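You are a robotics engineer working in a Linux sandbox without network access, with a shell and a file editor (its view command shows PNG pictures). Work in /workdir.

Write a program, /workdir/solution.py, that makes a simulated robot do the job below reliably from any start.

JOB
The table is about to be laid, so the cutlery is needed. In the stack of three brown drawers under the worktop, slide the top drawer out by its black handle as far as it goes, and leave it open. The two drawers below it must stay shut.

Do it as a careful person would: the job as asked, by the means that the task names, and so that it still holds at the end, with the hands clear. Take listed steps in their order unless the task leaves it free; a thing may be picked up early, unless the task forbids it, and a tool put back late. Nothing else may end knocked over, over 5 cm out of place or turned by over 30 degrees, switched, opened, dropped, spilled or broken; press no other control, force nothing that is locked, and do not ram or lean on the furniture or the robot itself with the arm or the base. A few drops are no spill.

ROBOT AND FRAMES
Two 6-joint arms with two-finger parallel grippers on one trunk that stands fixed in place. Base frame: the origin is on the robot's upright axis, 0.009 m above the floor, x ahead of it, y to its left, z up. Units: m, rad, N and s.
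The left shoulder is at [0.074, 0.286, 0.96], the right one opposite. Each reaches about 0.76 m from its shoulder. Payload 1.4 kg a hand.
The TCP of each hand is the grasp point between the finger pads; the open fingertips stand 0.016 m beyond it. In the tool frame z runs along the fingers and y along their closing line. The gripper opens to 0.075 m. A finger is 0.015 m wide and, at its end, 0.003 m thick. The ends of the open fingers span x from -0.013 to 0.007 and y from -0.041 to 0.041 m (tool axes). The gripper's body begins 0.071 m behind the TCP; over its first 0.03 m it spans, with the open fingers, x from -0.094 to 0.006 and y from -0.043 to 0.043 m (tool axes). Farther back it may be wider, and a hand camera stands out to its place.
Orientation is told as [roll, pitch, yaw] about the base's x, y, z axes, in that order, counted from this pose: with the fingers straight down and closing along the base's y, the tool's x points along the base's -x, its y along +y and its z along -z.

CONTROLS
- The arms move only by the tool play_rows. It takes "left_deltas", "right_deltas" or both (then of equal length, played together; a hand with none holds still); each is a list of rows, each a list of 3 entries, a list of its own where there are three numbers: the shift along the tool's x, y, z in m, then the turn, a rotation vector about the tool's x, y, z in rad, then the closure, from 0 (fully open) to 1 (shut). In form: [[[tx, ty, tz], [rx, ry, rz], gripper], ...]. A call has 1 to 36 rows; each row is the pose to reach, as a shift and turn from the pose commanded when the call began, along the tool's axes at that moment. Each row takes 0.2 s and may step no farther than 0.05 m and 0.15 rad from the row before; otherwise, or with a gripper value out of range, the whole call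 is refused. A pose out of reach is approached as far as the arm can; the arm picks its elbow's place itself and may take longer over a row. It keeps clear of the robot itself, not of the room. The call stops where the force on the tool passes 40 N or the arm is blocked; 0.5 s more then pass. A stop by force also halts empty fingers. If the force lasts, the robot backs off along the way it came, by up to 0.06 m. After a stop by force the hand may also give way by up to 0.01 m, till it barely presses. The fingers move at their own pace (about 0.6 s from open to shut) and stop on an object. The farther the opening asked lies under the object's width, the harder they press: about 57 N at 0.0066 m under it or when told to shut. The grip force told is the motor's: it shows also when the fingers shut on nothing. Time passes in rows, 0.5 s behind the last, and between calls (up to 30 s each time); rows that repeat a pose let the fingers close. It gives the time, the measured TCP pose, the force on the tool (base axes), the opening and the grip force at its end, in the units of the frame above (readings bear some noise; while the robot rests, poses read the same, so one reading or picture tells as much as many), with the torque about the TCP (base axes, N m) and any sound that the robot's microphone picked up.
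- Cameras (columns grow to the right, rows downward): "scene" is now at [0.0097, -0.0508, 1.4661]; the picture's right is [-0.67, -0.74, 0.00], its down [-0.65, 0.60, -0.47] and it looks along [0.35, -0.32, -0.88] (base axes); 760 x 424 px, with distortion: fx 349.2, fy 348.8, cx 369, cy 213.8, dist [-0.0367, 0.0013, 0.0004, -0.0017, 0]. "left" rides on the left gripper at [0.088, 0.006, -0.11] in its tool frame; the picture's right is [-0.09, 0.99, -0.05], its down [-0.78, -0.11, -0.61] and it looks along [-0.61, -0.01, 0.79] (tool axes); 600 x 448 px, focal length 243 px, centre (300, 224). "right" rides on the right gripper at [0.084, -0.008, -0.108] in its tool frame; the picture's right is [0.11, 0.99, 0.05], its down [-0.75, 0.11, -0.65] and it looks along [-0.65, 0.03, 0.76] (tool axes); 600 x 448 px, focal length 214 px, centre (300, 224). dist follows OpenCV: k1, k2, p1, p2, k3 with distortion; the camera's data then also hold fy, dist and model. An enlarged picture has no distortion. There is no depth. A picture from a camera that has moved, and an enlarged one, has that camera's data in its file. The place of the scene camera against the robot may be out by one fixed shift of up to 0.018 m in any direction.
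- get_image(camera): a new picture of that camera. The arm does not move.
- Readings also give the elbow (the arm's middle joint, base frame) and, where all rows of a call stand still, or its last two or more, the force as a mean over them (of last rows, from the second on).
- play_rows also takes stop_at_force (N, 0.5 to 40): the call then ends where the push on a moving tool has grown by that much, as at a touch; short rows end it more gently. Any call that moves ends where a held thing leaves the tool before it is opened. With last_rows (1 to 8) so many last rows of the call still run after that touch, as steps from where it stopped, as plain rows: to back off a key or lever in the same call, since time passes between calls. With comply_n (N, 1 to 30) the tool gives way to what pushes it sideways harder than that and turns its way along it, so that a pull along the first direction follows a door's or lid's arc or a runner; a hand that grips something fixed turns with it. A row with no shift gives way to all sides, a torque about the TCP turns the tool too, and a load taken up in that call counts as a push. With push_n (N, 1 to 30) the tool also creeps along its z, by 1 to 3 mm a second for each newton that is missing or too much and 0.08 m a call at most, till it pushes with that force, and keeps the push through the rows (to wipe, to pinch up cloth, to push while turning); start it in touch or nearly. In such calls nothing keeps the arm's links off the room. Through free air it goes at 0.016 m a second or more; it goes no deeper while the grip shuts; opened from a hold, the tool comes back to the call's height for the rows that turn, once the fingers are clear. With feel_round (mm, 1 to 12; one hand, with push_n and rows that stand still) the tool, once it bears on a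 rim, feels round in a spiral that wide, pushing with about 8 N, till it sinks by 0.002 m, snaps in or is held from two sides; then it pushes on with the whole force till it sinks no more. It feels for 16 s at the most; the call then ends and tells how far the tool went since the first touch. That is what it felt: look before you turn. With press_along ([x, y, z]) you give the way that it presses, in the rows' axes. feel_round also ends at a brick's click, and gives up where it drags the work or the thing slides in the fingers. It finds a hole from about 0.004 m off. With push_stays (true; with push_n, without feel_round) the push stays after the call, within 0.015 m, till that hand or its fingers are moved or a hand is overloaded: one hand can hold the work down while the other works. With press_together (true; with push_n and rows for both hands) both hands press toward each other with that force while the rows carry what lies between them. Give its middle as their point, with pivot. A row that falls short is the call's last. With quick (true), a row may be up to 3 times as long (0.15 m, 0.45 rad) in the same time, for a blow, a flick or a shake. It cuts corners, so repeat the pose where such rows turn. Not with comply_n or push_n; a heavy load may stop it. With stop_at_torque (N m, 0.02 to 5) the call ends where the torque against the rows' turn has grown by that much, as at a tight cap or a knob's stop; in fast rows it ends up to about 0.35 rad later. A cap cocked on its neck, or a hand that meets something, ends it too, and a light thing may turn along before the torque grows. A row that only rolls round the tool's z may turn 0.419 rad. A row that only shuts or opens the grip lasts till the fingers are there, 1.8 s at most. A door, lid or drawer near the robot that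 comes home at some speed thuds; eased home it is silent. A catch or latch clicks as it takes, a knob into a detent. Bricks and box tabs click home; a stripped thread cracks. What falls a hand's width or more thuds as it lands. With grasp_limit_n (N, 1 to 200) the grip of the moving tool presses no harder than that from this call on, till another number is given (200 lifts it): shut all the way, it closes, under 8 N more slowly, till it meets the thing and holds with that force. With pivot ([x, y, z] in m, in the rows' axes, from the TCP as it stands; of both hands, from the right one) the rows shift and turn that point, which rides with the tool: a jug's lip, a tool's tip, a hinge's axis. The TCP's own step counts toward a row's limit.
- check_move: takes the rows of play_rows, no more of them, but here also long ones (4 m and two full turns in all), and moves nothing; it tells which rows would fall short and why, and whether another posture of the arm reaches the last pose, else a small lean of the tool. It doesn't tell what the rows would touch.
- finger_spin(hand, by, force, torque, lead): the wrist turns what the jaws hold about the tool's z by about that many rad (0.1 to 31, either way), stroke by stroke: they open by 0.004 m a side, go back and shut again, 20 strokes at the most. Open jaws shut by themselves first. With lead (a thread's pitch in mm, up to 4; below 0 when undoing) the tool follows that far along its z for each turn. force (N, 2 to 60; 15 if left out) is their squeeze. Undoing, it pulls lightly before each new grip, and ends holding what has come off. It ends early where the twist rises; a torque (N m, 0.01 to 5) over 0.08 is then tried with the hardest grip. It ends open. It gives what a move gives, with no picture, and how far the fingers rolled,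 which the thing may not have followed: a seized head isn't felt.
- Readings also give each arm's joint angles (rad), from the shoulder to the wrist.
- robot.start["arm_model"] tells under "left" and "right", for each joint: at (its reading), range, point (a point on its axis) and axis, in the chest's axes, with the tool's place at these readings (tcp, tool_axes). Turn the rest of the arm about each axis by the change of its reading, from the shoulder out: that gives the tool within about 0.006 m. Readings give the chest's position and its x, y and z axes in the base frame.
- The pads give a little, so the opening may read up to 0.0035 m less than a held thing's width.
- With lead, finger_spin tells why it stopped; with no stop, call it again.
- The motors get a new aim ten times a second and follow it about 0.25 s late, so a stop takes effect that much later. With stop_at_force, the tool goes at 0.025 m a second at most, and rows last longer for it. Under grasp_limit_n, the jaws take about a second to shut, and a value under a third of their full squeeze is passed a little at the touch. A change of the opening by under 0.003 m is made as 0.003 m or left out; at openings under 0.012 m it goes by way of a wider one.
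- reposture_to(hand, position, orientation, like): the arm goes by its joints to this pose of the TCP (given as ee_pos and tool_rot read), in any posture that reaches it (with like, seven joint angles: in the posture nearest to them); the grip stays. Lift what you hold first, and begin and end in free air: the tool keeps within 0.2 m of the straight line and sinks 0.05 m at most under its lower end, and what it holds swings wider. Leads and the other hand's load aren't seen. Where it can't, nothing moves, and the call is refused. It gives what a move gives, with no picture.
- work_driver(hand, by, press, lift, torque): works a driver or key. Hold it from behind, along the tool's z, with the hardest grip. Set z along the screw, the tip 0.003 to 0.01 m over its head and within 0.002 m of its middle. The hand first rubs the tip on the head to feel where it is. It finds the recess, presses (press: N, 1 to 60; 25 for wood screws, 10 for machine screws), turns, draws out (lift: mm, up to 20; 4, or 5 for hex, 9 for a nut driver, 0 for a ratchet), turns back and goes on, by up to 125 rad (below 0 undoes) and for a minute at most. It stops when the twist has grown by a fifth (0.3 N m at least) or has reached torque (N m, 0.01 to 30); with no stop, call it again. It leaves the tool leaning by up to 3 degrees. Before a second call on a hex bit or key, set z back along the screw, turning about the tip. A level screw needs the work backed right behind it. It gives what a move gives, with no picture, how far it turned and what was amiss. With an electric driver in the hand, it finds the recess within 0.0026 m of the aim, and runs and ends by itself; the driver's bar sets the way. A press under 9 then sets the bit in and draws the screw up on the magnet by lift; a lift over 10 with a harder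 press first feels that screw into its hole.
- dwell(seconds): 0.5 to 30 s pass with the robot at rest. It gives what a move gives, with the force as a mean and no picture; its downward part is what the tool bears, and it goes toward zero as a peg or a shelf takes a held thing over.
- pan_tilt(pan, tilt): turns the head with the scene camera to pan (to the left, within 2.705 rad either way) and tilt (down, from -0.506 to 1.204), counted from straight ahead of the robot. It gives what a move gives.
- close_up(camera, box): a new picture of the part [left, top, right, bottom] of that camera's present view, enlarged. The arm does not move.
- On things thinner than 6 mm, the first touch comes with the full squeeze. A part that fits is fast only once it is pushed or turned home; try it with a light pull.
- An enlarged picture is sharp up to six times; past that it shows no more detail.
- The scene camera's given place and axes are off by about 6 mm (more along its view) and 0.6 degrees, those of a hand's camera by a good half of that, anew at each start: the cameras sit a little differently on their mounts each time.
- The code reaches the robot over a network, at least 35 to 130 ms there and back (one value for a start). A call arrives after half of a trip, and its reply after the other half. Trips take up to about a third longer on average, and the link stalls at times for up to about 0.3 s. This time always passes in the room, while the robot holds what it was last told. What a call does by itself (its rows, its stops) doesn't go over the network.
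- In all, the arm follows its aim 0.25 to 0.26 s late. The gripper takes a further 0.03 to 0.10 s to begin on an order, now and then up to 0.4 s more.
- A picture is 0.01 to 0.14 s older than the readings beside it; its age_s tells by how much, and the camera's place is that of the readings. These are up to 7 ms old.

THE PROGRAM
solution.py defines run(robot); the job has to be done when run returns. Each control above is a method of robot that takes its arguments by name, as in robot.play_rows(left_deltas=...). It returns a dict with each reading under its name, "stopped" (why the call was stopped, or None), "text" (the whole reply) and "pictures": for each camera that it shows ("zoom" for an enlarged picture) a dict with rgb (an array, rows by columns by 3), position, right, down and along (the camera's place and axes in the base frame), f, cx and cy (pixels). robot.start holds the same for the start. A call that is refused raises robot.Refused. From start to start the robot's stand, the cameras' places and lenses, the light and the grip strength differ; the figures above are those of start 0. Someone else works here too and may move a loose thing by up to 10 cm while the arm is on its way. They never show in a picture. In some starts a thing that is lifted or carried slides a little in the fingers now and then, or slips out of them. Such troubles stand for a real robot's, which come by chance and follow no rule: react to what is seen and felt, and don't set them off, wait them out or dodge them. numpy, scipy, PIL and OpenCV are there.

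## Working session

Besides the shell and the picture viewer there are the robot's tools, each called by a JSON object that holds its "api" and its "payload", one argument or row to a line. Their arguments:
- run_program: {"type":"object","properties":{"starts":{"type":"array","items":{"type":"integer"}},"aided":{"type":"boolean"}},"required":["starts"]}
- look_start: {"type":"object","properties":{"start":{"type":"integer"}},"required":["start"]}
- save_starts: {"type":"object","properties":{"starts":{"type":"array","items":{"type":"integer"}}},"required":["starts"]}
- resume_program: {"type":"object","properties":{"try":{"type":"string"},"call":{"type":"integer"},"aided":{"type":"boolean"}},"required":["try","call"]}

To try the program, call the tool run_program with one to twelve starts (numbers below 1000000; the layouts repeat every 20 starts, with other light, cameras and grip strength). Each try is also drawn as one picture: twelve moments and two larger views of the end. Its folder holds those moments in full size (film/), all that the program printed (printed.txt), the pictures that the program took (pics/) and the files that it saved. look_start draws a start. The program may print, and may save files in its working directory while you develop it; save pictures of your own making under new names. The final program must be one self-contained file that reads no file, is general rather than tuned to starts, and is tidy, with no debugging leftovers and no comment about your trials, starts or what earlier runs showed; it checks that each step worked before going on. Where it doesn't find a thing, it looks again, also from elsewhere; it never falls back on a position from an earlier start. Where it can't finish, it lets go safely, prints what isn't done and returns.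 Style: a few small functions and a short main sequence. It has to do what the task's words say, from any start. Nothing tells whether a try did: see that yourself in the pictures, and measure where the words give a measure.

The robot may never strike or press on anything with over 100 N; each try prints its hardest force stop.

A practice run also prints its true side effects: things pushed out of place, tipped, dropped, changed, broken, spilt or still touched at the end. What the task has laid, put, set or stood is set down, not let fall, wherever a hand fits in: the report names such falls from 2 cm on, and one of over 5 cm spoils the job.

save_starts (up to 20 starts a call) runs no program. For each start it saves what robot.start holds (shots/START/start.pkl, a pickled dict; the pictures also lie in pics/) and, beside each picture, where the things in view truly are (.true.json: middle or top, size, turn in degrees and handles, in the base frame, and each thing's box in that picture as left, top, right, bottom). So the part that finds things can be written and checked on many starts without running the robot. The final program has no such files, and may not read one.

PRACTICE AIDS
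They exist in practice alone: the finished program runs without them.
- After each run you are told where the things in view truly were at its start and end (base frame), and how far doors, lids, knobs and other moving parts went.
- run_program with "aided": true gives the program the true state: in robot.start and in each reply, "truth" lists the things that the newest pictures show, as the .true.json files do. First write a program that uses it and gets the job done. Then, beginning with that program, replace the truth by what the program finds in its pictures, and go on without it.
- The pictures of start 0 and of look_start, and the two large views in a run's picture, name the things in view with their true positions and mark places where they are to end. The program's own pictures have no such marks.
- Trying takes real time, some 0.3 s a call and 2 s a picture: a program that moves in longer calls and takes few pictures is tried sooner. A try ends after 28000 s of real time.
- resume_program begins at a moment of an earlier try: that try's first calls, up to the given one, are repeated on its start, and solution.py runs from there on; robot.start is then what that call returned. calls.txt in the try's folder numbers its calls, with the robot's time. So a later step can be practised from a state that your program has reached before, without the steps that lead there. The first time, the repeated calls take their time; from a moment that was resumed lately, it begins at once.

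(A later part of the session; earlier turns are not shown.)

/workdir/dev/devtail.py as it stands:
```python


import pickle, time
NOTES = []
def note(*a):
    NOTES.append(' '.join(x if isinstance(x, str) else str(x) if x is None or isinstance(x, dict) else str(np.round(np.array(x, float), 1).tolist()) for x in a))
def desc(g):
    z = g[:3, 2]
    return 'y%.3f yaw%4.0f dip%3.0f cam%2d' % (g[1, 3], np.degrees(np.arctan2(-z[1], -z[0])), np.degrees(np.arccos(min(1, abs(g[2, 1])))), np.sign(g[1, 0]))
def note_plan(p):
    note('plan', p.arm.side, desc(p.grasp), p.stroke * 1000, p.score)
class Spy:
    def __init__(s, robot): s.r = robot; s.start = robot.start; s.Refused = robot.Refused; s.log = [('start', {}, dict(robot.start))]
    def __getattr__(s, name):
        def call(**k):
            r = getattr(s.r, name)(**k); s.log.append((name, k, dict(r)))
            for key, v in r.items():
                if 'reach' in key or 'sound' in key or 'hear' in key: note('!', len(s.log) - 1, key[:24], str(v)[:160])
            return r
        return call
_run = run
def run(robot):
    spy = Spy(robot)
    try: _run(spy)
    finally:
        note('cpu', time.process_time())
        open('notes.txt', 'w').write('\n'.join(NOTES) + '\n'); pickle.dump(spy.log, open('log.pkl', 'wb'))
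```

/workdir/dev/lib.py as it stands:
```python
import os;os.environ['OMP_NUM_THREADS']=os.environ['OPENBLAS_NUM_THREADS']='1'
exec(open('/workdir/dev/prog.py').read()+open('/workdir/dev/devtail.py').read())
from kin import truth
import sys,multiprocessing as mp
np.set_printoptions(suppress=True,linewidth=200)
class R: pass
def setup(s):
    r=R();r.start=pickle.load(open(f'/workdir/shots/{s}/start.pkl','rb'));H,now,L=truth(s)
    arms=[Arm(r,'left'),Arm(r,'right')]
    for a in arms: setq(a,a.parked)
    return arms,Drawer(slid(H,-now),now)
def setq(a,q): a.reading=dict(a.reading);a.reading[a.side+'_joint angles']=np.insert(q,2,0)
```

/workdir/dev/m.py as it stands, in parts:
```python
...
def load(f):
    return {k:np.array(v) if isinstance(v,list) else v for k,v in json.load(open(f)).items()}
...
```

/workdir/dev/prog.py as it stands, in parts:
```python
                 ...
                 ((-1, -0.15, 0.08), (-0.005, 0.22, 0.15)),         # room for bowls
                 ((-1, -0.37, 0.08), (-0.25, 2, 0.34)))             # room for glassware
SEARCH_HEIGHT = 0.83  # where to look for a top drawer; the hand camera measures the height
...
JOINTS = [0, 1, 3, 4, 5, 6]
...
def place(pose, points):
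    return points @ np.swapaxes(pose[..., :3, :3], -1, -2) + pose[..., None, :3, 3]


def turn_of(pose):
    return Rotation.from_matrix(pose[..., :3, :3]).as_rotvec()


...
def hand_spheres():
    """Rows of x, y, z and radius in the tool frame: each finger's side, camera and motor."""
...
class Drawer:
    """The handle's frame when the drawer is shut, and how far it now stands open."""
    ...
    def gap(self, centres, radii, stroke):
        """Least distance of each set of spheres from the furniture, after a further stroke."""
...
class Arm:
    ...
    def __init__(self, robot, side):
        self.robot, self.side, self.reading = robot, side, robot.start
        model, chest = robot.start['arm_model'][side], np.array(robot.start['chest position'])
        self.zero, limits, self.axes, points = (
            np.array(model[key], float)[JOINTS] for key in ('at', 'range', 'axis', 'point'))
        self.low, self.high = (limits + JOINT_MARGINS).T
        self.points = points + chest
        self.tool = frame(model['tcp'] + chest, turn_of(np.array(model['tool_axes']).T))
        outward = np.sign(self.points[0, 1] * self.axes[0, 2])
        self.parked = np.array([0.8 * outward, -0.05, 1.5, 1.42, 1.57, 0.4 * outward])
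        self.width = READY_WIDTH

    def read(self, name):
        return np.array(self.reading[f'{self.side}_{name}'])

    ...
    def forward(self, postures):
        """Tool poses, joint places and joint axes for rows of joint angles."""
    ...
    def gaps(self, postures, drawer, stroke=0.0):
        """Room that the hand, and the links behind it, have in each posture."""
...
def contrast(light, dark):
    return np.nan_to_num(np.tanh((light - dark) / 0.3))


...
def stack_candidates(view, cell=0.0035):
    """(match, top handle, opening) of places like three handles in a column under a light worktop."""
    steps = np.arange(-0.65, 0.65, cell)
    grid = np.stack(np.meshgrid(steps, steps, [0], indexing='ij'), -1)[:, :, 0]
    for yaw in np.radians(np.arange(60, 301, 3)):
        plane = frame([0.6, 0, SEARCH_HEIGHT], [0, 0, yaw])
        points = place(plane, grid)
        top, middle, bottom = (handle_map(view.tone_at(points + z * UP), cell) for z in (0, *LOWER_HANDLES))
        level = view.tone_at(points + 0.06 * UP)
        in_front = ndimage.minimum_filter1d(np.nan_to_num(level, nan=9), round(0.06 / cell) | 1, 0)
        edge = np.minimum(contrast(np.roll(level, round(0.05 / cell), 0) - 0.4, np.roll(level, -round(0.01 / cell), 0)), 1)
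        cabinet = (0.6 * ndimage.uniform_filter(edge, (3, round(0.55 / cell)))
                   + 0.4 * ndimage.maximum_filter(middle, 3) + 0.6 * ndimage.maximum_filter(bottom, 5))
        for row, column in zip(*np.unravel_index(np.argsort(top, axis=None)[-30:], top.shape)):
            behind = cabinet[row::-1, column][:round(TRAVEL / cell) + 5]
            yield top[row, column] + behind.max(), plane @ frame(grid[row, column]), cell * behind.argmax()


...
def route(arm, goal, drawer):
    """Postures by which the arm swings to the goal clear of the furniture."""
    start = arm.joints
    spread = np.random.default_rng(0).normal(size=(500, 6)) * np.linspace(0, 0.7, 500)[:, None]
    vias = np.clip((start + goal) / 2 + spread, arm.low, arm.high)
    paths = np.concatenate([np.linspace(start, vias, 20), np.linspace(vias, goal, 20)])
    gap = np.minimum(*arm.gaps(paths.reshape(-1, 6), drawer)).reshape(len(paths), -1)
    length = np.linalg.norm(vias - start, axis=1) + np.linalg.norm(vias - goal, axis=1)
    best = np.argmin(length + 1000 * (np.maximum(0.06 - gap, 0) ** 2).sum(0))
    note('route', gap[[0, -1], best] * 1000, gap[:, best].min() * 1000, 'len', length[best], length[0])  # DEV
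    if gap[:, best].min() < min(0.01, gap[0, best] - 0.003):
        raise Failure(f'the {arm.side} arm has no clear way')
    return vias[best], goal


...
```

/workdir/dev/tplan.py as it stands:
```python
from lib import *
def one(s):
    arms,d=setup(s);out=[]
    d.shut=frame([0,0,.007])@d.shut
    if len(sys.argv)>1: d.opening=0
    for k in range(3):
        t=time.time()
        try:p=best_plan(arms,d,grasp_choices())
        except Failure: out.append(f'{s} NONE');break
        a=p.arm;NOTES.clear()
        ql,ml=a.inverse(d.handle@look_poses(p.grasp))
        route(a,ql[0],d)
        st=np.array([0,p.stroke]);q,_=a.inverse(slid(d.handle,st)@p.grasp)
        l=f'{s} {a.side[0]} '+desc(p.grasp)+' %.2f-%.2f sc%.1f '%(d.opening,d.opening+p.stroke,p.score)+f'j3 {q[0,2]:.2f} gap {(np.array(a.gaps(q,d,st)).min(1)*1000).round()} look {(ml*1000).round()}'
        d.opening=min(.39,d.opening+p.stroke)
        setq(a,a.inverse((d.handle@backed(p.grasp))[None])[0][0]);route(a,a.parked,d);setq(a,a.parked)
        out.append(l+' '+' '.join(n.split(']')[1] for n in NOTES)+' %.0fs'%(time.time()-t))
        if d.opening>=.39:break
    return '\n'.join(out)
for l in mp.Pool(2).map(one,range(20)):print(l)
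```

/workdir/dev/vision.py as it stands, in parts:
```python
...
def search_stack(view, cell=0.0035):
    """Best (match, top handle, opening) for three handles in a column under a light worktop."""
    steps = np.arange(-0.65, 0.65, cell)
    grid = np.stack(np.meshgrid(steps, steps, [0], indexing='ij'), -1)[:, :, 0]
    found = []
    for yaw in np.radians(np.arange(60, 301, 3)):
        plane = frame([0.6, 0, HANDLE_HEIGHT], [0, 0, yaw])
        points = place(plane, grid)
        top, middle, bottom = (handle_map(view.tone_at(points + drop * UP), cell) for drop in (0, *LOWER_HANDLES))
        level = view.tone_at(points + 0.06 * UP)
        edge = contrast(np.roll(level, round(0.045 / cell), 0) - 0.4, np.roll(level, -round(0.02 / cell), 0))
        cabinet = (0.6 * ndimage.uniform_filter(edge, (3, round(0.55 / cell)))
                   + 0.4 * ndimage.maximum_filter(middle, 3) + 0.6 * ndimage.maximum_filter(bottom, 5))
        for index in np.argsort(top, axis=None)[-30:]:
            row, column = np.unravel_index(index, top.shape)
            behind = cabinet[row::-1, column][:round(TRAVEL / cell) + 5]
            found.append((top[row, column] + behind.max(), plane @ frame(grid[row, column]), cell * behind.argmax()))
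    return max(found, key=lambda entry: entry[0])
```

```bash
cd /workdir && cat dev/kin.py | head -60; ls runs; cd dev; cat > t4.py <<'E'
from lib import *
for s in range(20):
    arms,d=setup(s)
    o=[]
    for a in arms:
        g=a.gaps(a.parked[None],d)
        q0=np.array(a.robot.start[a.side+'_joint angles'])[JOINTS]
        path=np.linspace(q0,a.parked,20)
        gp=np.minimum(*a.gaps(path,d))
        d2=Drawer(d.shut,.39)
        o.append('%s park %s open %s start %.0f min %.0f'%(a.side,(np.array(g).ravel()*1000).round(),(np.array(a.gaps(a.parked[None],d2)).ravel()*1000).round(),gp[0]*1000,gp.min()*1000))
    print(s,d.shut[:3,3].round(3),np.degrees(turn_of(d.shut)[2]).round(),round(d.opening,3),*o)
print(arms[0].forward(arms[0].parked[None])[0][0].round(2))
E
python3 t4.py
```

```text
import numpy as np,pickle,json
from scipy.spatial.transform import Rotation
UP=np.array([0,0,1.])
J=[0,1,3,4,5,6]
def pose(R,p):
    T=np.eye(4);T[:3,:3]=R;T[:3,3]=p;return T
class Chain:
    def __init__(s,start,side):
        m=start['arm_model'][side];c=np.array(start['chest position'])
        s.at,s.range,s.axis=[np.array(m[k],float)[J] for k in('at','range','axis')]
        s.point=np.array(m['point'])[J]+c
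        s.tool=pose(Rotation.from_matrix(np.array(m['tool_axes']).T).as_matrix(),m['tcp']+c)
    def fk(s,q):
        q=np.atleast_2d(q);T=np.tile(np.eye(4),(len(q),1,1));P=[];A=[]
        for i in range(6):
            P.append(T[:,:3,:3]@s.point[i]+T[:,:3,3]);A.append(T[:,:3,:3]@s.axis[i])
            S=np.tile(np.eye(4),(len(q),1,1))
            S[:,:3,:3]=Rotation.from_rotvec(np.outer(q[:,i]-s.at[i],s.axis[i])).as_matrix()
            S[:,:3,3]=s.point[i]-S[:,:3,:3]@s.point[i]
            T=T@S
        return T@s.tool,np.stack(P,1),np.stack(A,1)
    def ik(s,G,q0,it=40):
        q=np.broadcast_to(q0,(len(G),6)).copy()
        for _ in range(it):
            T,P,A=s.fk(q)
            e=np.c_[G[:,:3,3]-T[:,:3,3],.2*Rotation.from_matrix(G[:,:3,:3]@T[:,:3,:3].transpose(0,2,1)).as_rotvec()]
            Jt=np.concatenate([np.cross(A,T[:,None,:3,3]-P),.2*A],2)
            d=np.linalg.solve(Jt@Jt.transpose(0,2,1)+1e-4*np.eye(6),Jt@e[...,None])[...,0]
            d/=np.maximum(1,np.abs(d).max(1,keepdims=True)/.3)
            q=np.clip(q+d,s.range[:,0]+[.1,.1,.35,.1,.1,.1],s.range[:,1]-.1)
        return q,np.linalg.norm(e,axis=1)<1e-3
def truth(s):
    for c in ['scene','left','right']:
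        for x in json.load(open(f'/workdir/shots/{s}/pics/000_{c}.true.json'))['things']:
            if x['name']=='cutlery drawer':
                h=np.array(x['handles'][0]);n=h-x['centre'];n[2]=0;L=np.linalg.norm(n);n/=L
                return pose(np.c_[n,np.cross(UP,n),UP],h),x['now'],L
def grasp(e,phi,flip,t=0):
    z=np.array([-np.cos(e),0,-np.sin(e)]);x=np.array([0,flip,0.]);y=np.cross(z,x)
    return pose(np.c_[x,y,z]@Rotation.from_rotvec([0,phi,0]).as_matrix(),[0,t,0])
if __name__=='__main__':
  for s in range(20):
    st=pickle.load(open(f'/workdir/shots/{s}/start.pkl','rb'));H,now,L=truth(s)
    print(s,round(L,4),H[:2,3],round(np.degrees(np.arctan2(-H[1,0],-H[0,0]))),now)
    if s not in (0,2,4,5,8,10,12,13):continue
    for side in['left','right']:
        c=Chain(st,side)
        for flip in(1,-1):
          for e in(30,45,60):
            out=[]
            for phi in(-40,-25,0,25,40):
                d=np.arange(0,.401,.02)
                G=np.array([H@pose(np.eye(3),[x-now+.01,0,0])@grasp(np.radians(e),np.radians(phi),flip) for x in d])
                q,ok=c.ik(G,np.array([0,.6,1.4,.3,1.57,0]))
                out.append('%2d-%2d'%(d[ok].min()*100,d[ok].max()*100) if ok.any() else '  .  ')
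            if any('-' in o for o in out):print('   ',side[0],'%2d'%flip,e,*out)
002_start1
002_start6
004_start13
005_start16
005_start4
005_start8
0 [ 0.691 -0.19   0.821] 141.0 0.059 left park [748. 131.] open [459. 131.] start 110 min 110 right park [183. 131.] open [183. 131.] start 130 min 130
1 [ 0.648 -0.074  0.823] 141.0 0.0 left park [640. 131.] open [364. 131.] start 128 min 128 right park [122. 131.] open [122. 131.] start 46 min 46
2 [ 0.791 -0.152  0.828] 132.0 0.041 left park [808. 131.] open [493. 131.] start 109 min 109 right park [142. 131.] open [142. 131.] start 94 min 94
3 [ 0.67  -0.144  0.822] 128.0 0.046 left park [736. 131.] open [425. 131.] start 127 min 127 right park [110. 131.] open [110. 131.] start 59 min 59
4 [0.686 0.2   0.821] -128.0 0.068 left park [176. 130.] open [176. 130.] start 105 min 105 right park [766. 130.] open [473. 130.] start 109 min 109
5 [ 0.657 -0.104  0.829] 136.0 0.058 left park [678. 130.] open [385. 130.] start 130 min 130 right park [109. 130.] open [109. 130.] start 62 min 62
6 [0.656 0.212 0.82 ] -90.0 0.0 left park [-15.  54.] open [-15.  54.] start -55 min -57 right park [695. 130.] open [410. 130.] start 126 min 126
7 [ 0.662 -0.127  0.83 ] 132.0 0.04 left park [708. 130.] open [403. 130.] start 128 min 128 right park [103. 130.] open [103. 130.] start 113 min 83
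8 [0.667 0.096 0.822] -129.0 0.073 left park [210. 130.] open [210. 130.] start 111 min 79 right park [675. 130.] open [392. 130.] start 130 min 130
9 [0.689 0.283 0.84 ] -88.0 0.056 left park [21. 43.] open [21. 43.] start -51 min -51 right park [746. 130.] open [465. 130.] start 122 min 122
10 [ 0.519 -0.431  0.832] 91.0 0.0 left park [895. 130.] open [589. 130.] start 116 min 116 right park [ 85. 128.] open [ 85. 128.] start 27 min 27
11 [ 0.67  -0.11   0.832] 138.0 0.047 left park [686. 130.] open [393. 130.] start 128 min 128 right park [115. 130.] open [115. 130.] start 50 min 50
12 [0.704 0.189 0.831] -89.0 0.0 left park [ 4. 56.] open [ 4. 56.] start 87 min -35 right park [664. 131.] open [398. 131.] start 129 min 129
13 [0.704 0.306 0.826] -86.0 0.069 left park [28. 58.] open [28. 58.] start -50 min -50 right park [761. 130.] open [491. 130.] start 117 min 117
14 [ 0.658 -0.114  0.832] 130.0 0.0 left park [700. 130.] open [392. 130.] start 127 min 127 right park [ 99. 130.] open [ 99. 130.] start 115 min 76
15 [ 0.63  -0.047  0.835] 136.0 0.0 left park [619. 130.] open [331. 130.] start 130 min 130 right park [ 96. 128.] open [ 96. 128.] start 119 min 68
16 [0.693 0.247 0.821] -95.0 0.074 left park [54. 74.] open [54. 74.] start -40 min -40 right park [755. 130.] open [466. 130.] start 126 min 126
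17 [0.67  0.214 0.836] -90.0 0.073 left park [-19.  42.] open [-19.  42.] start -49 min -49 right park [689. 131.] open [407. 131.] start 117 min 117
18 [0.695 0.229 0.824] -96.0 0.068 left park [46. 75.] open [46. 75.] start -41 min -41 right park [747. 130.] open [452. 130.] start 125 min 125
19 [0.654 0.202 0.829] -90.0 0.032 left park [-19.  44.] open [-19.  44.] start -65 min -65 right park [680. 130.] open [396. 130.] start 130 min 130
[[-0.9  -0.4   0.19  0.23]
 [-0.37  0.91  0.19  0.5 ]
 [-0.25  0.1  -0.96  1.07]
 [ 0.    0.    0.    1.  ]]
```

View /workdir/start0/pics/000_scene.png

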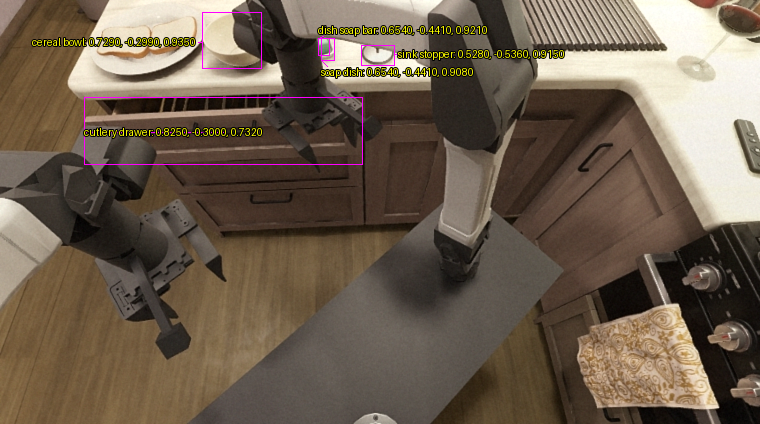

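```bash
cd /workdir/dev; cat > t5.py <<'E'
from lib import *
import json,collections
D=collections.defaultdict(list)
for s in range(40):
    arms,d=setup(s); Hi=np.linalg.inv(d.shut)
    seen={}
    for c in ['scene','left','right']:
        for x in json.load(open(f'/workdir/shots/{s}/pics/000_{c}.true.json'))['things']:
            seen[x['name']]=x
    for n,x in seen.items():
        p=x.get('centre',x.get('top'))
        D[n].append(np.r_[place(Hi,np.array([p]))[0],x.get('size',[0,0,0])])
    if s in (6,9,12,13,16,17,18,19):
        a=arms[0];q0=np.array(a.robot.start['left_joint angles'])[JOINTS]
        print(s,'start',place(Hi,a.forward(q0[None])[0][:,:3,3]).round(2),'park',place(Hi,a.forward(a.parked[None])[0][:,:3,3]).round(2),'shoulder',place(Hi,a.points[:1]).round(2),q0.round(2))
for n,v in D.items():
    v=np.array(v);print(n,len(v),v[:,:3].min(0).round(2),v[:,:3].max(0).round(2),v[:,3:].max(0).round(2))
E
python3 t5.py; ls ../runs/005_start16 ../runs/005_start16/film
```

```text
6 start [[-0.26 -0.4   0.16]] park [[-0.29 -0.42  0.25]] shoulder [[-0.08 -0.6   0.1 ]] [-0.63  0.08  1.72  1.33  1.58 -0.62]
9 start [[-0.23 -0.44  0.16]] park [[-0.24 -0.45  0.23]] shoulder [[-0.04 -0.63  0.08]] [-0.72  0.09  1.64  1.41  1.58 -0.72]
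12 start [[ 0.09 -0.45  0.17]] park [[-0.33 -0.46  0.24]] shoulder [[-0.12 -0.64  0.09]] [0.71 0.18 1.57 1.4  1.57 0.71]
13 start [[-0.22 -0.46  0.16]] park [[-0.23 -0.46  0.24]] shoulder [[-0.04 -0.64  0.09]] [-0.74  0.06  1.72  1.36  1.58 -0.73]
16 start [[-0.19 -0.47  0.16]] park [[-0.21 -0.48  0.25]] shoulder [[ 0.01 -0.64  0.1 ]] [-0.67  0.08  1.73  1.34  1.58 -0.67]
17 start [[-0.26 -0.42  0.17]] park [[-0.29 -0.44  0.23]] shoulder [[-0.09 -0.61  0.08]] [-0.63  0.08  1.66  1.4   1.58 -0.63]
18 start [[-0.2  -0.47  0.16]] park [[-0.22 -0.49  0.25]] shoulder [[-0.   -0.64  0.09]] [-0.65  0.08  1.71  1.34  1.58 -0.65]
19 start [[-0.27 -0.4   0.2 ]] park [[-0.3  -0.42  0.24]] shoulder [[-0.1  -0.59  0.09]] [-0.62  0.1   1.54  1.49  1.58 -0.62]
cutlery drawer 40 [-0.23 -0.   -0.09] [-0.16  0.   -0.09] [0. 0. 0.]
sink stopper 19 [-0.14  0.33  0.09] [-0.07  0.38  0.09] [0.08 0.08 0.03]
dish soap bar 12 [-0.2   0.18  0.1 ] [-0.13  0.25  0.1 ] [0.09 0.06 0.03]
soap dish 12 [-0.2   0.18  0.09] [-0.13  0.25  0.09] [0.12 0.08 0.01]
cereal bowl 5 [-0.11  0.01  0.11] [-0.08  0.06  0.11] [0.15 0.15 0.07]
drying rack link 12 [-0.28  0.44  0.08] [-0.27  0.81  0.08] [0. 0. 0.]
sponge 10 [-0.25  0.32  0.1 ] [-0.19  0.38  0.1 ] [0. 0. 0.]
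roll-up drying rack 5 [-0.28  0.78  0.08] [-0.27  0.78  0.09] [0.38 0.03 0.01]
whisk 4 [-0.21  0.24 -0.09] [-0.19  0.24 -0.09] [0.29 0.06 0.05]
slice of bread 20 [-0.26 -0.2   0.1 ] [-0.1  -0.15  0.1 ] [0. 0. 0.]
dinner plate 20 [-0.22 -0.25  0.09] [-0.14 -0.19  0.09] [0.27 0.27 0.02]
fork 14 [-0.18 -0.24 -0.1 ] [-0.13 -0.18 -0.1 ] [0.2  0.02 0.02]
carafe 15 [-0.48 -0.3   0.2 ] [-0.41 -0.27  0.21] [0.1  0.1  0.25]
wine glass 15 [-0.48 -0.16  0.19] [-0.39 -0.08  0.19] [0.11 0.11 0.22]
water jug 12 [-0.66 -0.26  0.18] [-0.58 -0.2   0.19] [0.18 0.12 0.21]
spoon 12 [-0.19 -0.12 -0.1 ] [-0.15 -0.07 -0.1 ] [0.19 0.04 0.02]
tumbler 3 [-0.39  0.27  0.13] [-0.37  0.3   0.13] [0.08 0.08 0.09]
cutlery tray 3 [-0.19 -0.09 -0.1 ] [-0.15 -0.09 -0.1 ] [0.27 0.37 0.04]
teaspoon 1 [-0.47  0.15  0.09] [-0.47  0.15  0.09] [0.14 0.03 0.01]
../runs/005_start16:
calls.txt
film
film.png
log.pkl
pics
printed.txt
solution.py

../runs/005_start16/film:
00_0s.png
01_7s.png
02_9s.png
03_9s.png
04_19s.png
05_25s.png
06_25s.png
07_31s.png
08_37s.png
09_37s.png
10_39s.png
11_42s.png
```

```bash
cd /workdir/dev; cat > t6.py <<'E'
from lib import *
arms,d=setup(19);a=arms[0]
print(a.low,a.high)
for q in ([-.63,.08,1.72,1.33,1.58,-.62],[-.8,-.05,1.5,1.42,1.57,-.4],[-.8,-.25,1.8,1.45,1.57,-.2],[-.8,-.3,1.9,1.45,1.57,0],[-.8,-.1,1.85,1.39,1.57,0],[-.8,-.1,1.75,1.49,1.57,0]):
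    q=np.array([q]);T,P,_=a.forward(q);sp=hand_spheres();h=place(T,sp[:,:3])[0]
    r=np.linalg.norm(h[:,:2]-a.points[0,:2],axis=1)
    print(q,T[0,:3,3].round(3),'rmax %.3f rmin %.3f'%((r+sp[:,3]).max(),(r-sp[:,3]).min()),np.linalg.norm(P[0,:,:2]-a.points[0,:2],axis=1).round(3),P[0,:,2].round(2))
E
python3 t6.py
```

```text
[-2.50309 -1.45589  0.33491 -1.45589  0.11491 -1.97949] [2.93942 1.97949 2.97433 1.45589 3.02669 1.97949]
[[-0.63  0.08  1.72  1.33  1.58 -0.62]] [0.254 0.475 0.985] rmax 0.362 rmin 0.181 [0.    0.02  0.041 0.293 0.334 0.295] [0.92 0.96 1.22 1.23 1.15 1.12]
[[-0.8  -0.05  1.5   1.42  1.57 -0.4 ]] [0.235 0.504 1.07 ] rmax 0.350 rmin 0.147 [0.    0.02  0.007 0.243 0.301 0.272] [0.92 0.96 1.22 1.31 1.25 1.21]
[[-0.8  -0.25  1.8   1.45  1.57 -0.2 ]] [0.186 0.442 1.037] rmax 0.282 rmin 0.071 [0.    0.02  0.045 0.198 0.248 0.214] [0.92 0.96 1.22 1.28 1.21 1.17]
[[-0.8  -0.3   1.9   1.45  1.57  0.  ]] [0.176 0.419 1.022] rmax 0.258 rmin 0.048 [0.    0.02  0.058 0.189 0.235 0.199] [0.92 0.96 1.21 1.26 1.19 1.16]
[[-0.8  -0.1   1.85  1.39  1.57  0.  ]] [0.201 0.445 0.998] rmax 0.299 rmin 0.093 [0.    0.02  0.006 0.245 0.285 0.246] [0.92 0.96 1.22 1.24 1.16 1.13]
[[-0.8  -0.1   1.75  1.49  1.57  0.  ]] [0.199 0.443 1.023] rmax 0.296 rmin 0.090 [0.    0.02  0.006 0.243 0.282 0.243] [0.92 0.96 1.22 1.26 1.19 1.15]
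```

```bash
cd /workdir/dev; python3 - <<'E'
s=open('prog.py').read()
s=s.replace("((-1, -0.37, 0.08), (-0.25, 2, 0.34)))  ","((-1, -0.36, 0.08), (-0.32, 2, 0.34)))  ")
s=s.replace("[0.8 * outward, -0.05, 1.5, 1.42, 1.57, 0.4 * outward]","[0.8 * outward, -0.1, 1.78, 1.42, 1.57, 0.4 * outward]")
s=s.replace("min(0.01, gap[0, best] - 0.003)","min(0.01, gap[[0, -1], best].min() - 0.003)")
a=s.index("        in_front =");b=s.index("        cabinet = (")
s=s[:a]+"        edge = contrast(np.roll(level, round(0.045 / cell), 0) - 0.4, np.roll(level, -round(0.02 / cell), 0))\n"+s[b:]
open('prog.py','w').write(s)
E
grep -n "edge" vision.py; time python3 tplan.py
```

```text
115:        edge = contrast(np.roll(level, round(0.045 / cell), 0) - 0.4, np.roll(level, -round(0.02 / cell), 0))
116:        cabinet = (0.6 * ndimage.uniform_filter(edge, (3, round(0.55 / cell)))
0 r y-0.035 yaw  25 dip 40 cam 1 0.06-0.42 sc16.6 j3 0.98 gap [ 6. 65.] look [0. 0.]  73.2 len 2.2 2.1  25.8 len 3.8 2.6 4s
1 l y-0.035 yaw  -0 dip 40 cam 1 0.00-0.42 sc15.7 j3 0.52 gap [ 7. 21.] look [0. 0.]  56.3 len 2.6 2.6  28.0 len 3.2 2.6 4s
2 r y0.035 yaw  42 dip 20 cam 1 0.04-0.42 sc16.8 j3 0.98 gap [12. 50.] look [0. 0.]  56.0 len 2.9 2.6  20.6 len 5.2 3.0 3s
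3 l y0.000 yaw  -0 dip 20 cam 1 0.05-0.42 sc18.6 j3 0.84 gap [11. 46.] look [0. 0.]  99.2 len 2.9 2.9  26.6 len 3.6 3.1 5s
4 r y-0.035 yaw  -0 dip 20 cam-1 0.07-0.42 sc18.1 j3 0.73 gap [11. 40.] look [0. 0.]  97.6 len 3.0 3.0  26.6 len 4.3 3.5 4s
5 l y-0.035 yaw -11 dip 20 cam 1 0.06-0.42 sc17.7 j3 1.10 gap [10. 46.] look [0. 0.]  104.3 len 2.9 2.9  25.0 len 3.9 2.9 5s
6 r y-0.065 yaw -40 dip 10 cam-1 0.00-0.42 sc16.2 j3 0.74 gap [12. 31.] look [0. 0.]  61.1 len 3.3 3.3  20.0 len 3.5 3.4 2s
7 l y-0.035 yaw  -0 dip 20 cam 1 0.04-0.42 sc18.4 j3 0.88 gap [11. 50.] look [0. 0.]  100.7 len 2.9 2.9  26.6 len 3.6 3.1 4s
8 r y0.000 yaw  -0 dip 20 cam-1 0.07-0.42 sc18.7 j3 1.30 gap [11. 65.] look [0. 0.]  106.8 len 2.9 2.9  26.6 len 3.5 2.9 5s
9 l y-0.065 yaw -50 dip 10 cam-1 0.06-0.18 sc5.2 j3 1.38 gap [12. 37.] look [0. 0.]  25.1 len 3.4 2.7  20.2 len 5.2 3.0 2s
9 r y-0.065 yaw -40 dip 10 cam-1 0.18-0.42 sc16.8 j3 1.03 gap [12. 50.] look [0. 0.]  94.1 len 3.2 3.2  20.0 len 3.4 3.3 3s
10 r y0.000 yaw  48 dip 40 cam 1 0.00-0.38 sc12.5 j3 2.12 gap [ 7. 62.] look [0. 0.]  38.1 len 2.6 1.9  21.6 len 3.9 2.8 3s
10 l y0.000 yaw  10 dip 10 cam 1 0.38-0.42 sc18.6 j3 1.52 gap [14. 72.] look [0. 0.]  104.3 len 3.0 3.0  25.4 len 3.4 3.3 3s
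11 l y-0.035 yaw -11 dip 20 cam 1 0.05-0.42 sc17.8 j3 0.90 gap [10. 50.] look [0. 0.]  100.4 len 2.9 2.9  25.0 len 4.0 3.0 5s
12 r y-0.065 yaw -30 dip  0 cam 1 0.00-0.42 sc14.8 j3 0.56 gap [11. 15.] look [0. 0.]  65.4 len 3.2 3.2  22.3 len 3.6 3.5 2s
13 l y-0.065 yaw -50 dip 10 cam-1 0.07-0.17 sc4.4 j3 1.23 gap [12. 28.] look [0. 0.]  38.2 len 3.3 2.7  20.2 len 5.2 3.0 2s
13 r y-0.065 yaw -25 dip  0 cam 1 0.17-0.42 sc15.8 j3 0.82 gap [11. 28.] look [0. 0.]  78.0 len 3.2 3.2  22.2 len 3.6 3.5 2s
14 l y0.000 yaw  -0 dip 20 cam 1 0.00-0.42 sc18.1 j3 0.64 gap [11. 38.] look [0. 0.]  69.1 len 2.9 2.9  26.6 len 3.6 3.1 4s
15 l y-0.035 yaw -12 dip 30 cam 1 0.00-0.42 sc17.0 j3 0.82 gap [ 7. 28.] look [0. 0.]  60.8 len 2.6 2.6  25.6 len 2.4 2.0 4s
16 r y-0.065 yaw -25 dip 10 cam 1 0.07-0.42 sc16.3 j3 0.91 gap [ 9. 40.] look [0. 0.]  92.1 len 3.0 3.0  21.2 len 3.6 3.3 3s
17 r y-0.065 yaw -35 dip 10 cam-1 0.07-0.42 sc17.0 j3 1.01 gap [12. 48.] look [0. 0.]  94.1 len 3.2 3.2  20.0 len 3.4 3.2 3s
18 r y-0.065 yaw -40 dip 10 cam-1 0.07-0.42 sc16.4 j3 0.84 gap [12. 37.] look [0. 0.]  91.2 len 3.3 3.3  20.0 len 3.7 3.5 3s
19 r y-0.065 yaw -35 dip 10 cam-1 0.03-0.42 sc16.9 j3 0.98 gap [12. 45.] look [0. 0.]  93.1 len 3.3 3.3  20.0 len 3.4 3.2 3s
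real	0m39.205s
user	1m12.656s
sys	0m3.785s
```

```bash
cd /workdir; cat dev/prog.py dev/devtail.py > solution.py
```

```text
(no output)
```

{"api": "run_program", "payload": {
  "starts": [0,12,13]
}}

```text
start 0: the program ran to its end; ended at 109 s after 50 calls; force stops 0; side effects: none; picture: runs/006_start0/film.png
truly, at the start (base frame, m): cutlery drawer middle [0.825, -0.3, 0.732], slid to 0.059 (shut 0.0, open 0.39); sink stopper middle [0.528, -0.536, 0.915], turned 121.0 degrees; dish soap bar middle [0.654, -0.441, 0.921], turned 158.0 degrees; soap dish middle [0.654, -0.441, 0.908], turned 156.0 degrees; cereal bowl middle [0.729, -0.299, 0.935], turned 172.0 degrees
truly, at the end (base frame, m): cutlery drawer middle [0.569, -0.091, 0.732], slid to 0.3899 (shut 0.0, open 0.39); sink stopper middle [0.528, -0.536, 0.915], turned 121.0 degrees; whisk middle [0.43, -0.288, 0.729], turned -39.0 degrees
truly, parts that move: cutlery drawer slides from 0 (shut) to 390 (open) mm: 59 at the start, 59 to 390 on the way, 389.9 at the end
The top drawer stands at its stop, 0.390 m out.

start 12: the program ran to its end; ended at 98 s after 43 calls; force stops 0; side effects: drawer top was not taken as far as it goes; picture: runs/006_start12/film.png
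truly, at the start (base frame, m): cutlery drawer middle [0.699, 0.421, 0.742], slid to 0.0 (shut 0.0, open 0.39); slice of bread middle [0.405, 0.315, 0.929]; dinner plate middle [0.463, 0.321, 0.923], turned -85.0 degrees; slice of bread middle [0.518, 0.326, 0.929]
truly, at the end (base frame, m): cutlery drawer middle [0.699, 0.421, 0.742], slid to 0.0 (shut 0.0, open 0.39); slice of bread middle [0.518, 0.326, 0.929]; dinner plate middle [0.463, 0.321, 0.923], turned -85.0 degrees; cereal bowl middle [0.777, 0.348, 0.945], turned -121.0 degrees; slice of bread middle [0.405, 0.315, 0.929]; middle drawer middle [0.699, 0.422, 0.519], slid to 0.0 (shut 0.0, open 0.39); soap dish middle [0.907, 0.425, 0.918], turned -67.0 degrees; dish soap bar middle [0.907, 0.425, 0.931], turned -65.0 degrees
truly, parts that move: cutlery drawer slides from 0 (shut) to 390 (open) mm: 0 at the start, 0 to 3.2 on the way, 0 at the end; middle drawer slides from 0 (shut) to 390 (open) mm: 0 at the start, 0 to 0 on the way, 0 at the end
Not done: the left arm has no clear way.

start 13: the program ran to its end; ended at 106 s after 49 calls; force stops 0; side effects: none; picture: runs/006_start13/film.png
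truly, at the start (base frame, m): cutlery drawer middle [0.693, 0.468, 0.738], slid to 0.069 (shut 0.0, open 0.39); slice of bread middle [0.455, 0.469, 0.925]; dinner plate middle [0.495, 0.512, 0.919], turned -43.0 degrees; carafe middle [0.383, 0.767, 1.031], turned -61.0 degrees; slice of bread middle [0.534, 0.552, 0.924]; fork middle [0.484, 0.437, 0.724], turned 94.0 degrees; fork middle [0.518, 0.433, 0.724], turned 94.0 degrees; wine glass middle [0.552, 0.771, 1.016], turned -72.0 degrees; spoon middle [0.579, 0.449, 0.722], turned 94.0 degrees
truly, at the end (base frame, m): cutlery drawer middle [0.714, 0.148, 0.738], slid to 0.39 (shut 0.0, open 0.39); slice of bread middle [0.455, 0.469, 0.925]; dinner plate middle [0.495, 0.512, 0.919], turned -43.0 degrees; carafe middle [0.383, 0.767, 1.031], turned -61.0 degrees; slice of bread middle [0.534, 0.552, 0.924]
truly, parts that move: cutlery drawer slides from 0 (shut) to 390 (open) mm: 69 at the start, 69 to 390 on the way, 390 at the end
The top drawer stands at its stop, 0.403 m out.
```

```bash
cd /workdir/runs; for s in 0 12 13; do echo == $s; cut -c1-210 006_start$s/notes.txt; done
```

```text
== 0
stack 179.7 [653.4, -166.1, 830.0] 56.0
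fit 1.0 [649.7, -166.7, 830.7] yaw 140.4 d [2.5, 2.8, 0.7] tilt [0.0, 0.0, -0.0] match 92.6
plan right y-0.035 yaw  23 dip 30 cam 1 364.0 16.8
route [107.2, 102.1] 73.2 len 2.4 2.3
fit 2.0 [644.0, -143.6, 826.5] yaw 140.4 d [19.1, -14.2, -4.2] tilt [0.2, 1.5, -2.0] match 69.4
plan right y-0.035 yaw  25 dip 40 cam 1 364.0 16.6
fit 3.0 [645.2, -142.4, 826.6] yaw 140.4 d [-0.3, -1.7, 0.1] tilt [0.4, 1.1, -1.7] match 68.2
at [0.0, -0.3, 0.3]
closed [-0.7, -4.1, -0.4] 9.8
draw 60.0 44.7 100.7 [-6.3, -7.2, 0.2] 9.8 {} None
draw 60.0 59.3 160.0 [-5.7, -6.9, -0.6] 9.8 {} None
draw 60.0 59.1 219.1 [-4.7, -2.0, 0.0] 9.8 {} None
draw 60.0 62.8 281.9 [-4.9, 5.6, -0.7] 9.8 {} None
draw 60.0 59.5 341.4 [-6.2, 9.5, 0.1] 9.8 {} None
draw 18.6 17.2 358.6 [-8.2, 13.8, 0.3] 9.8 {} None
! 21.0 right hand out of reach, row 8 (row 8: the arm can't take that pose from this posture; short by 0.012 m and 0.0 rad)
draw 90.0 48.2 406.8 [-12.0, -0.5, 0.1] 9.8 {'stop_at_force': 13.847246114148838} None
! 22.0 right hand out of reach, row 1 (row 1: the arm can't take that pose from this posture; short by 0.009 m and 0.0 rad)
draw 90.0 0.4 407.2 [-11.7, -3.4, 0.1] 9.8 {'stop_at_force': 9.950157635406649} None
! 23.0 right hand out of reach, row 1 (row 1: the arm can't take that pose from this posture; short by 0.009 m and 0.0 rad)
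draw 90.0 0.3 407.5 [-12.9, -6.2, 0.2] 9.9 {'stop_at_force': 10.31255249475437} None
! 24.0 right hand out of reach, row 1 (row 1: the arm can't take that pose from this posture; short by 0.009 m and 0.0 rad)
draw 90.0 0.2 407.7 [-13.3, -6.7, -0.5] 9.8 {'stop_at_force': 9.126134347979168} None
! 25.0 right hand out of reach, row 1 (row 1: the arm can't take that pose from this posture; short by 0.009 m and 0.0 rad)
draw 90.0 0.4 408.2 [-15.0, -5.7, -3.3] 9.9 {'stop_at_force': 8.727827166935494} None
eased [-10.0, -4.1, 0.6] None
! 28.0 right hand out of reach, row 4 (row 4: the arm can't take that pose from this posture; short by 0.01 m and 0.0 rad)
route [22.2, 107.0] 22.2 len 3.6 3.1
fit 1.0 [391.1, 45.1, 830.7] yaw 140.6 d [195.3, 1.8, 0.0] tilt [0.0, -0.0, -0.0] match 82.1
plan left y-0.035 yaw -21 dip 20 cam 1 30.0 17.7
route [108.1, 84.6] 84.6 len 2.8 2.8
fit 2.0 [416.3, 49.3, 807.3] yaw 140.4 d [-35.6, -1.7, -19.3] tilt [2.6, -0.7, 4.0] match 66.0
plan left y-0.035 yaw -21 dip 20 cam 1 30.0 17.7
fit 3.0 [412.9, 46.9, 806.5] yaw 140.4 d [1.1, 4.0, -0.8] tilt [2.3, 0.6, 4.1] match 67.7
at [-0.3, 0.7, -1.1]
closed [0.3, -1.4, 1.6] 10.4
draw 90.0 2.7 393.0 [-1.9, -0.0, -0.3] 10.4 {'stop_at_force': 26.45271872158635} stopped in row 4 (left hand): the force on the tool changed by as much as was asked; the commanded pose now lies on the row's lin
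eased [-2.0, -0.1, -0.6] None
route [21.9, 107.0] 21.9 len 4.3 3.5
fit 1.0 [391.2, 45.2, 830.7] yaw 140.5 d [195.2, 1.7, 0.0] tilt [-0.0, 0.0, 0.0] match 82.1
cpu 28.4
== 12
stack 228.6 [713.3, 197.7, 830.0] 3.5
fit 1.0 [714.1, 194.5, 829.5] yaw -88.6 d [3.3, 0.6, -0.5] tilt [-0.0, -0.0, -0.0] match 96.4
plan left y-0.065 yaw -50 dip 10 cam-1 79.3 2.0
route [18.9, 58.5] 18.9 len 4.1 2.8
fit 2.0 [711.9, 189.9, 826.6] yaw -88.6 d [4.5, -2.3, -3.0] tilt [-0.1, 0.1, -5.4] match 85.0
plan left y-0.065 yaw -50 dip 10 cam-1 59.5 2.5
fit 3.0 [715.2, 190.9, 827.1] yaw -88.6 d [-0.9, 3.3, 0.6] tilt [-0.8, -0.3, -5.1] match 79.3
at [1.6, -0.9, -1.0]
closed [0.3, 5.0, -0.7] 9.9
draw 59.5 9.9 13.4 [-15.7, -13.0, 6.2] 9.6 {} None
! 17.0 left hand out of reach,  row 3 (row 3: the arm is stretched; short by 0.011 m and 0.0 rad)
draw 49.6 -8.4 4.9 [-11.9, -0.1, 2.2] 9.6 {} None
! 18.0 left hand out of reach,  row 1 (row 1: the arm is stretched; short by 0.011 m and 0.0 rad)
draw 58.1 8.0 13.0 [-9.8, -3.8, 3.6] 9.6 {} None
eased [-6.5, 10.2, 0.5] None
route [32.4, 22.0] 22.0 len 4.3 3.1
fit 1.0 [714.5, 194.8, 829.5] yaw -88.5 d [-191.8, 0.4, 0.0] tilt [0.0, 0.0, -0.0] match 96.2
plan left y-0.065 yaw -50 dip 10 cam-1 59.5 2.4
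route [29.5, 58.2] 29.5 len 4.1 2.8
fit 2.0 [713.0, 189.7, 826.4] yaw -88.6 d [1.4, -2.3, -0.7] tilt [-0.1, -0.0, -5.5] match 89.2
plan left y-0.065 yaw -50 dip 10 cam-1 59.5 2.4
fit 3.0 [714.4, 190.1, 829.1] yaw -88.6 d [-0.4, 1.4, 2.7] tilt [-1.2, -0.6, -4.8] match 80.5
at [-0.5, 0.1, 1.0]
closed [-0.3, 3.5, 0.9] 9.9
draw 59.5 9.7 12.9 [-15.8, -12.6, 5.8] 9.6 {} None
! 39.0 left hand out of reach,  row 3 (row 3: the arm is stretched; short by 0.011 m and 0.0 rad)
draw 49.8 -6.7 6.3 [-10.0, -1.0, 3.8] 9.6 {} None
! 40.0 left hand out of reach,  row 1 (row 1: the arm is stretched; short by 0.01 m and 0.0 rad)
draw 56.5 5.0 11.2 [-8.8, 0.1, 2.0] 9.6 {} None
eased [-7.1, 9.4, 0.6] None
route [32.6, 20.7] 6.6 len 5.2 3.1
cpu 22.3
== 13
stack 188.2 [721.4, 243.7, 830.0] 80.5
fit 1.0 [720.7, 243.3, 829.8] yaw -86.4 d [0.3, -0.7, -0.2] tilt [0.0, 0.0, 0.0] match 97.3
plan left y-0.065 yaw -50 dip 20 cam-1 64.7 3.8
route [58.9, 75.3] 55.4 len 2.5 2.5
fit 2.0 [708.4, 235.4, 831.2] yaw -86.4 d [7.2, -12.8, 1.3] tilt [0.9, -0.9, -3.0] match 94.2
plan left y-0.065 yaw -50 dip 10 cam-1 97.0 4.5
fit 3.0 [712.1, 237.9, 827.5] yaw -86.4 d [-2.3, 3.9, -3.7] tilt [1.0, -0.7, -3.1] match 86.5
at [-1.9, 2.1, -0.2]
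closed [-1.0, 0.7, -0.0] 10.4
draw 60.0 33.2 113.7 [-9.0, -7.3, 2.9] 10.0 {} None
! 17.0 left hand out of reach,  row 4 (row 4: the arm is stretched; short by 0.003 m and 0.0 rad)
draw 60.0 47.6 161.3 [-3.5, -4.6, 2.3] 9.6 {} None
! 18.0 left hand out of reach,  row 1 (row 1: the arm is stretched; short by 0.007 m and 0.0 rad)
draw 16.2 -1.5 159.8 [-2.7, -6.3, 2.7] 9.6 {} None
! 19.0 left hand out of reach,  row 1 (row 1: the arm is stretched; short by 0.008 m and 0.0 rad)
draw 17.7 1.0 160.8 [-3.0, -5.0, 2.1] 9.6 {} None
! 20.0 left hand out of reach,  row 1 (row 1: the arm is stretched; short by 0.007 m and 0.0 rad)
draw 16.7 1.0 161.8 [-2.4, -4.2, 1.6] 9.6 {} None
eased [-2.2, -4.5, 2.4] None
route [27.6, 52.6] 27.6 len 4.1 3.1
fit 1.0 [725.0, 165.8, 829.8] yaw -86.5 d [-36.9, -0.6, 0.0] tilt [-0.0, 0.0, -0.0] match 93.8
plan right y-0.065 yaw -25 dip 10 cam 1 261.9 15.6
route [108.1, 83.0] 83.0 len 3.0 3.0
fit 2.0 [715.7, 169.0, 824.7] yaw -86.4 d [-8.7, -0.7, -2.7] tilt [0.9, -0.1, -3.1] match 68.6
plan right y-0.065 yaw -30 dip 10 cam 1 261.9 15.3
fit 3.0 [711.1, 173.2, 824.2] yaw -86.4 d [-4.4, -4.3, -0.5] tilt [1.1, -1.7, -2.6] match 66.0
at [1.8, 1.3, -1.2]
closed [1.7, -1.7, -0.7] 11.5
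draw 60.0 56.7 214.9 [-8.8, 13.8, -0.2] 11.1 {} None
draw 60.0 60.9 275.7 [-6.1, 11.6, -0.2] 11.1 {} None
draw 60.0 58.3 334.0 [-5.1, 10.8, -0.3] 11.1 {} None
draw 26.0 25.6 359.6 [-5.6, 10.8, -0.4] 11.1 {} None
draw 90.0 46.2 405.9 [-0.5, -0.4, 0.3] 10.7 {'stop_at_force': 16.362417681473676} stopped in row 8 (right hand): the force on the tool changed by as much as was asked; the commanded pose now lies on the row's l
draw 90.0 -0.1 405.8 [-0.4, -5.2, 2.1] 10.4 {'stop_at_force': 21.475974069966107} stopped in row 4 (right hand): the force on the tool changed by as much as was asked; the commanded pose now lies on the row's l
eased [-1.7, 2.9, 0.5] None
route [13.2, 106.7] 13.2 len 3.5 3.2
fit 1.0 [736.2, -79.0, 829.8] yaw -87.3 d [208.1, -4.7, 0.0] tilt [0.0, -0.0, -0.0] match 71.1
cpu 25.2
```

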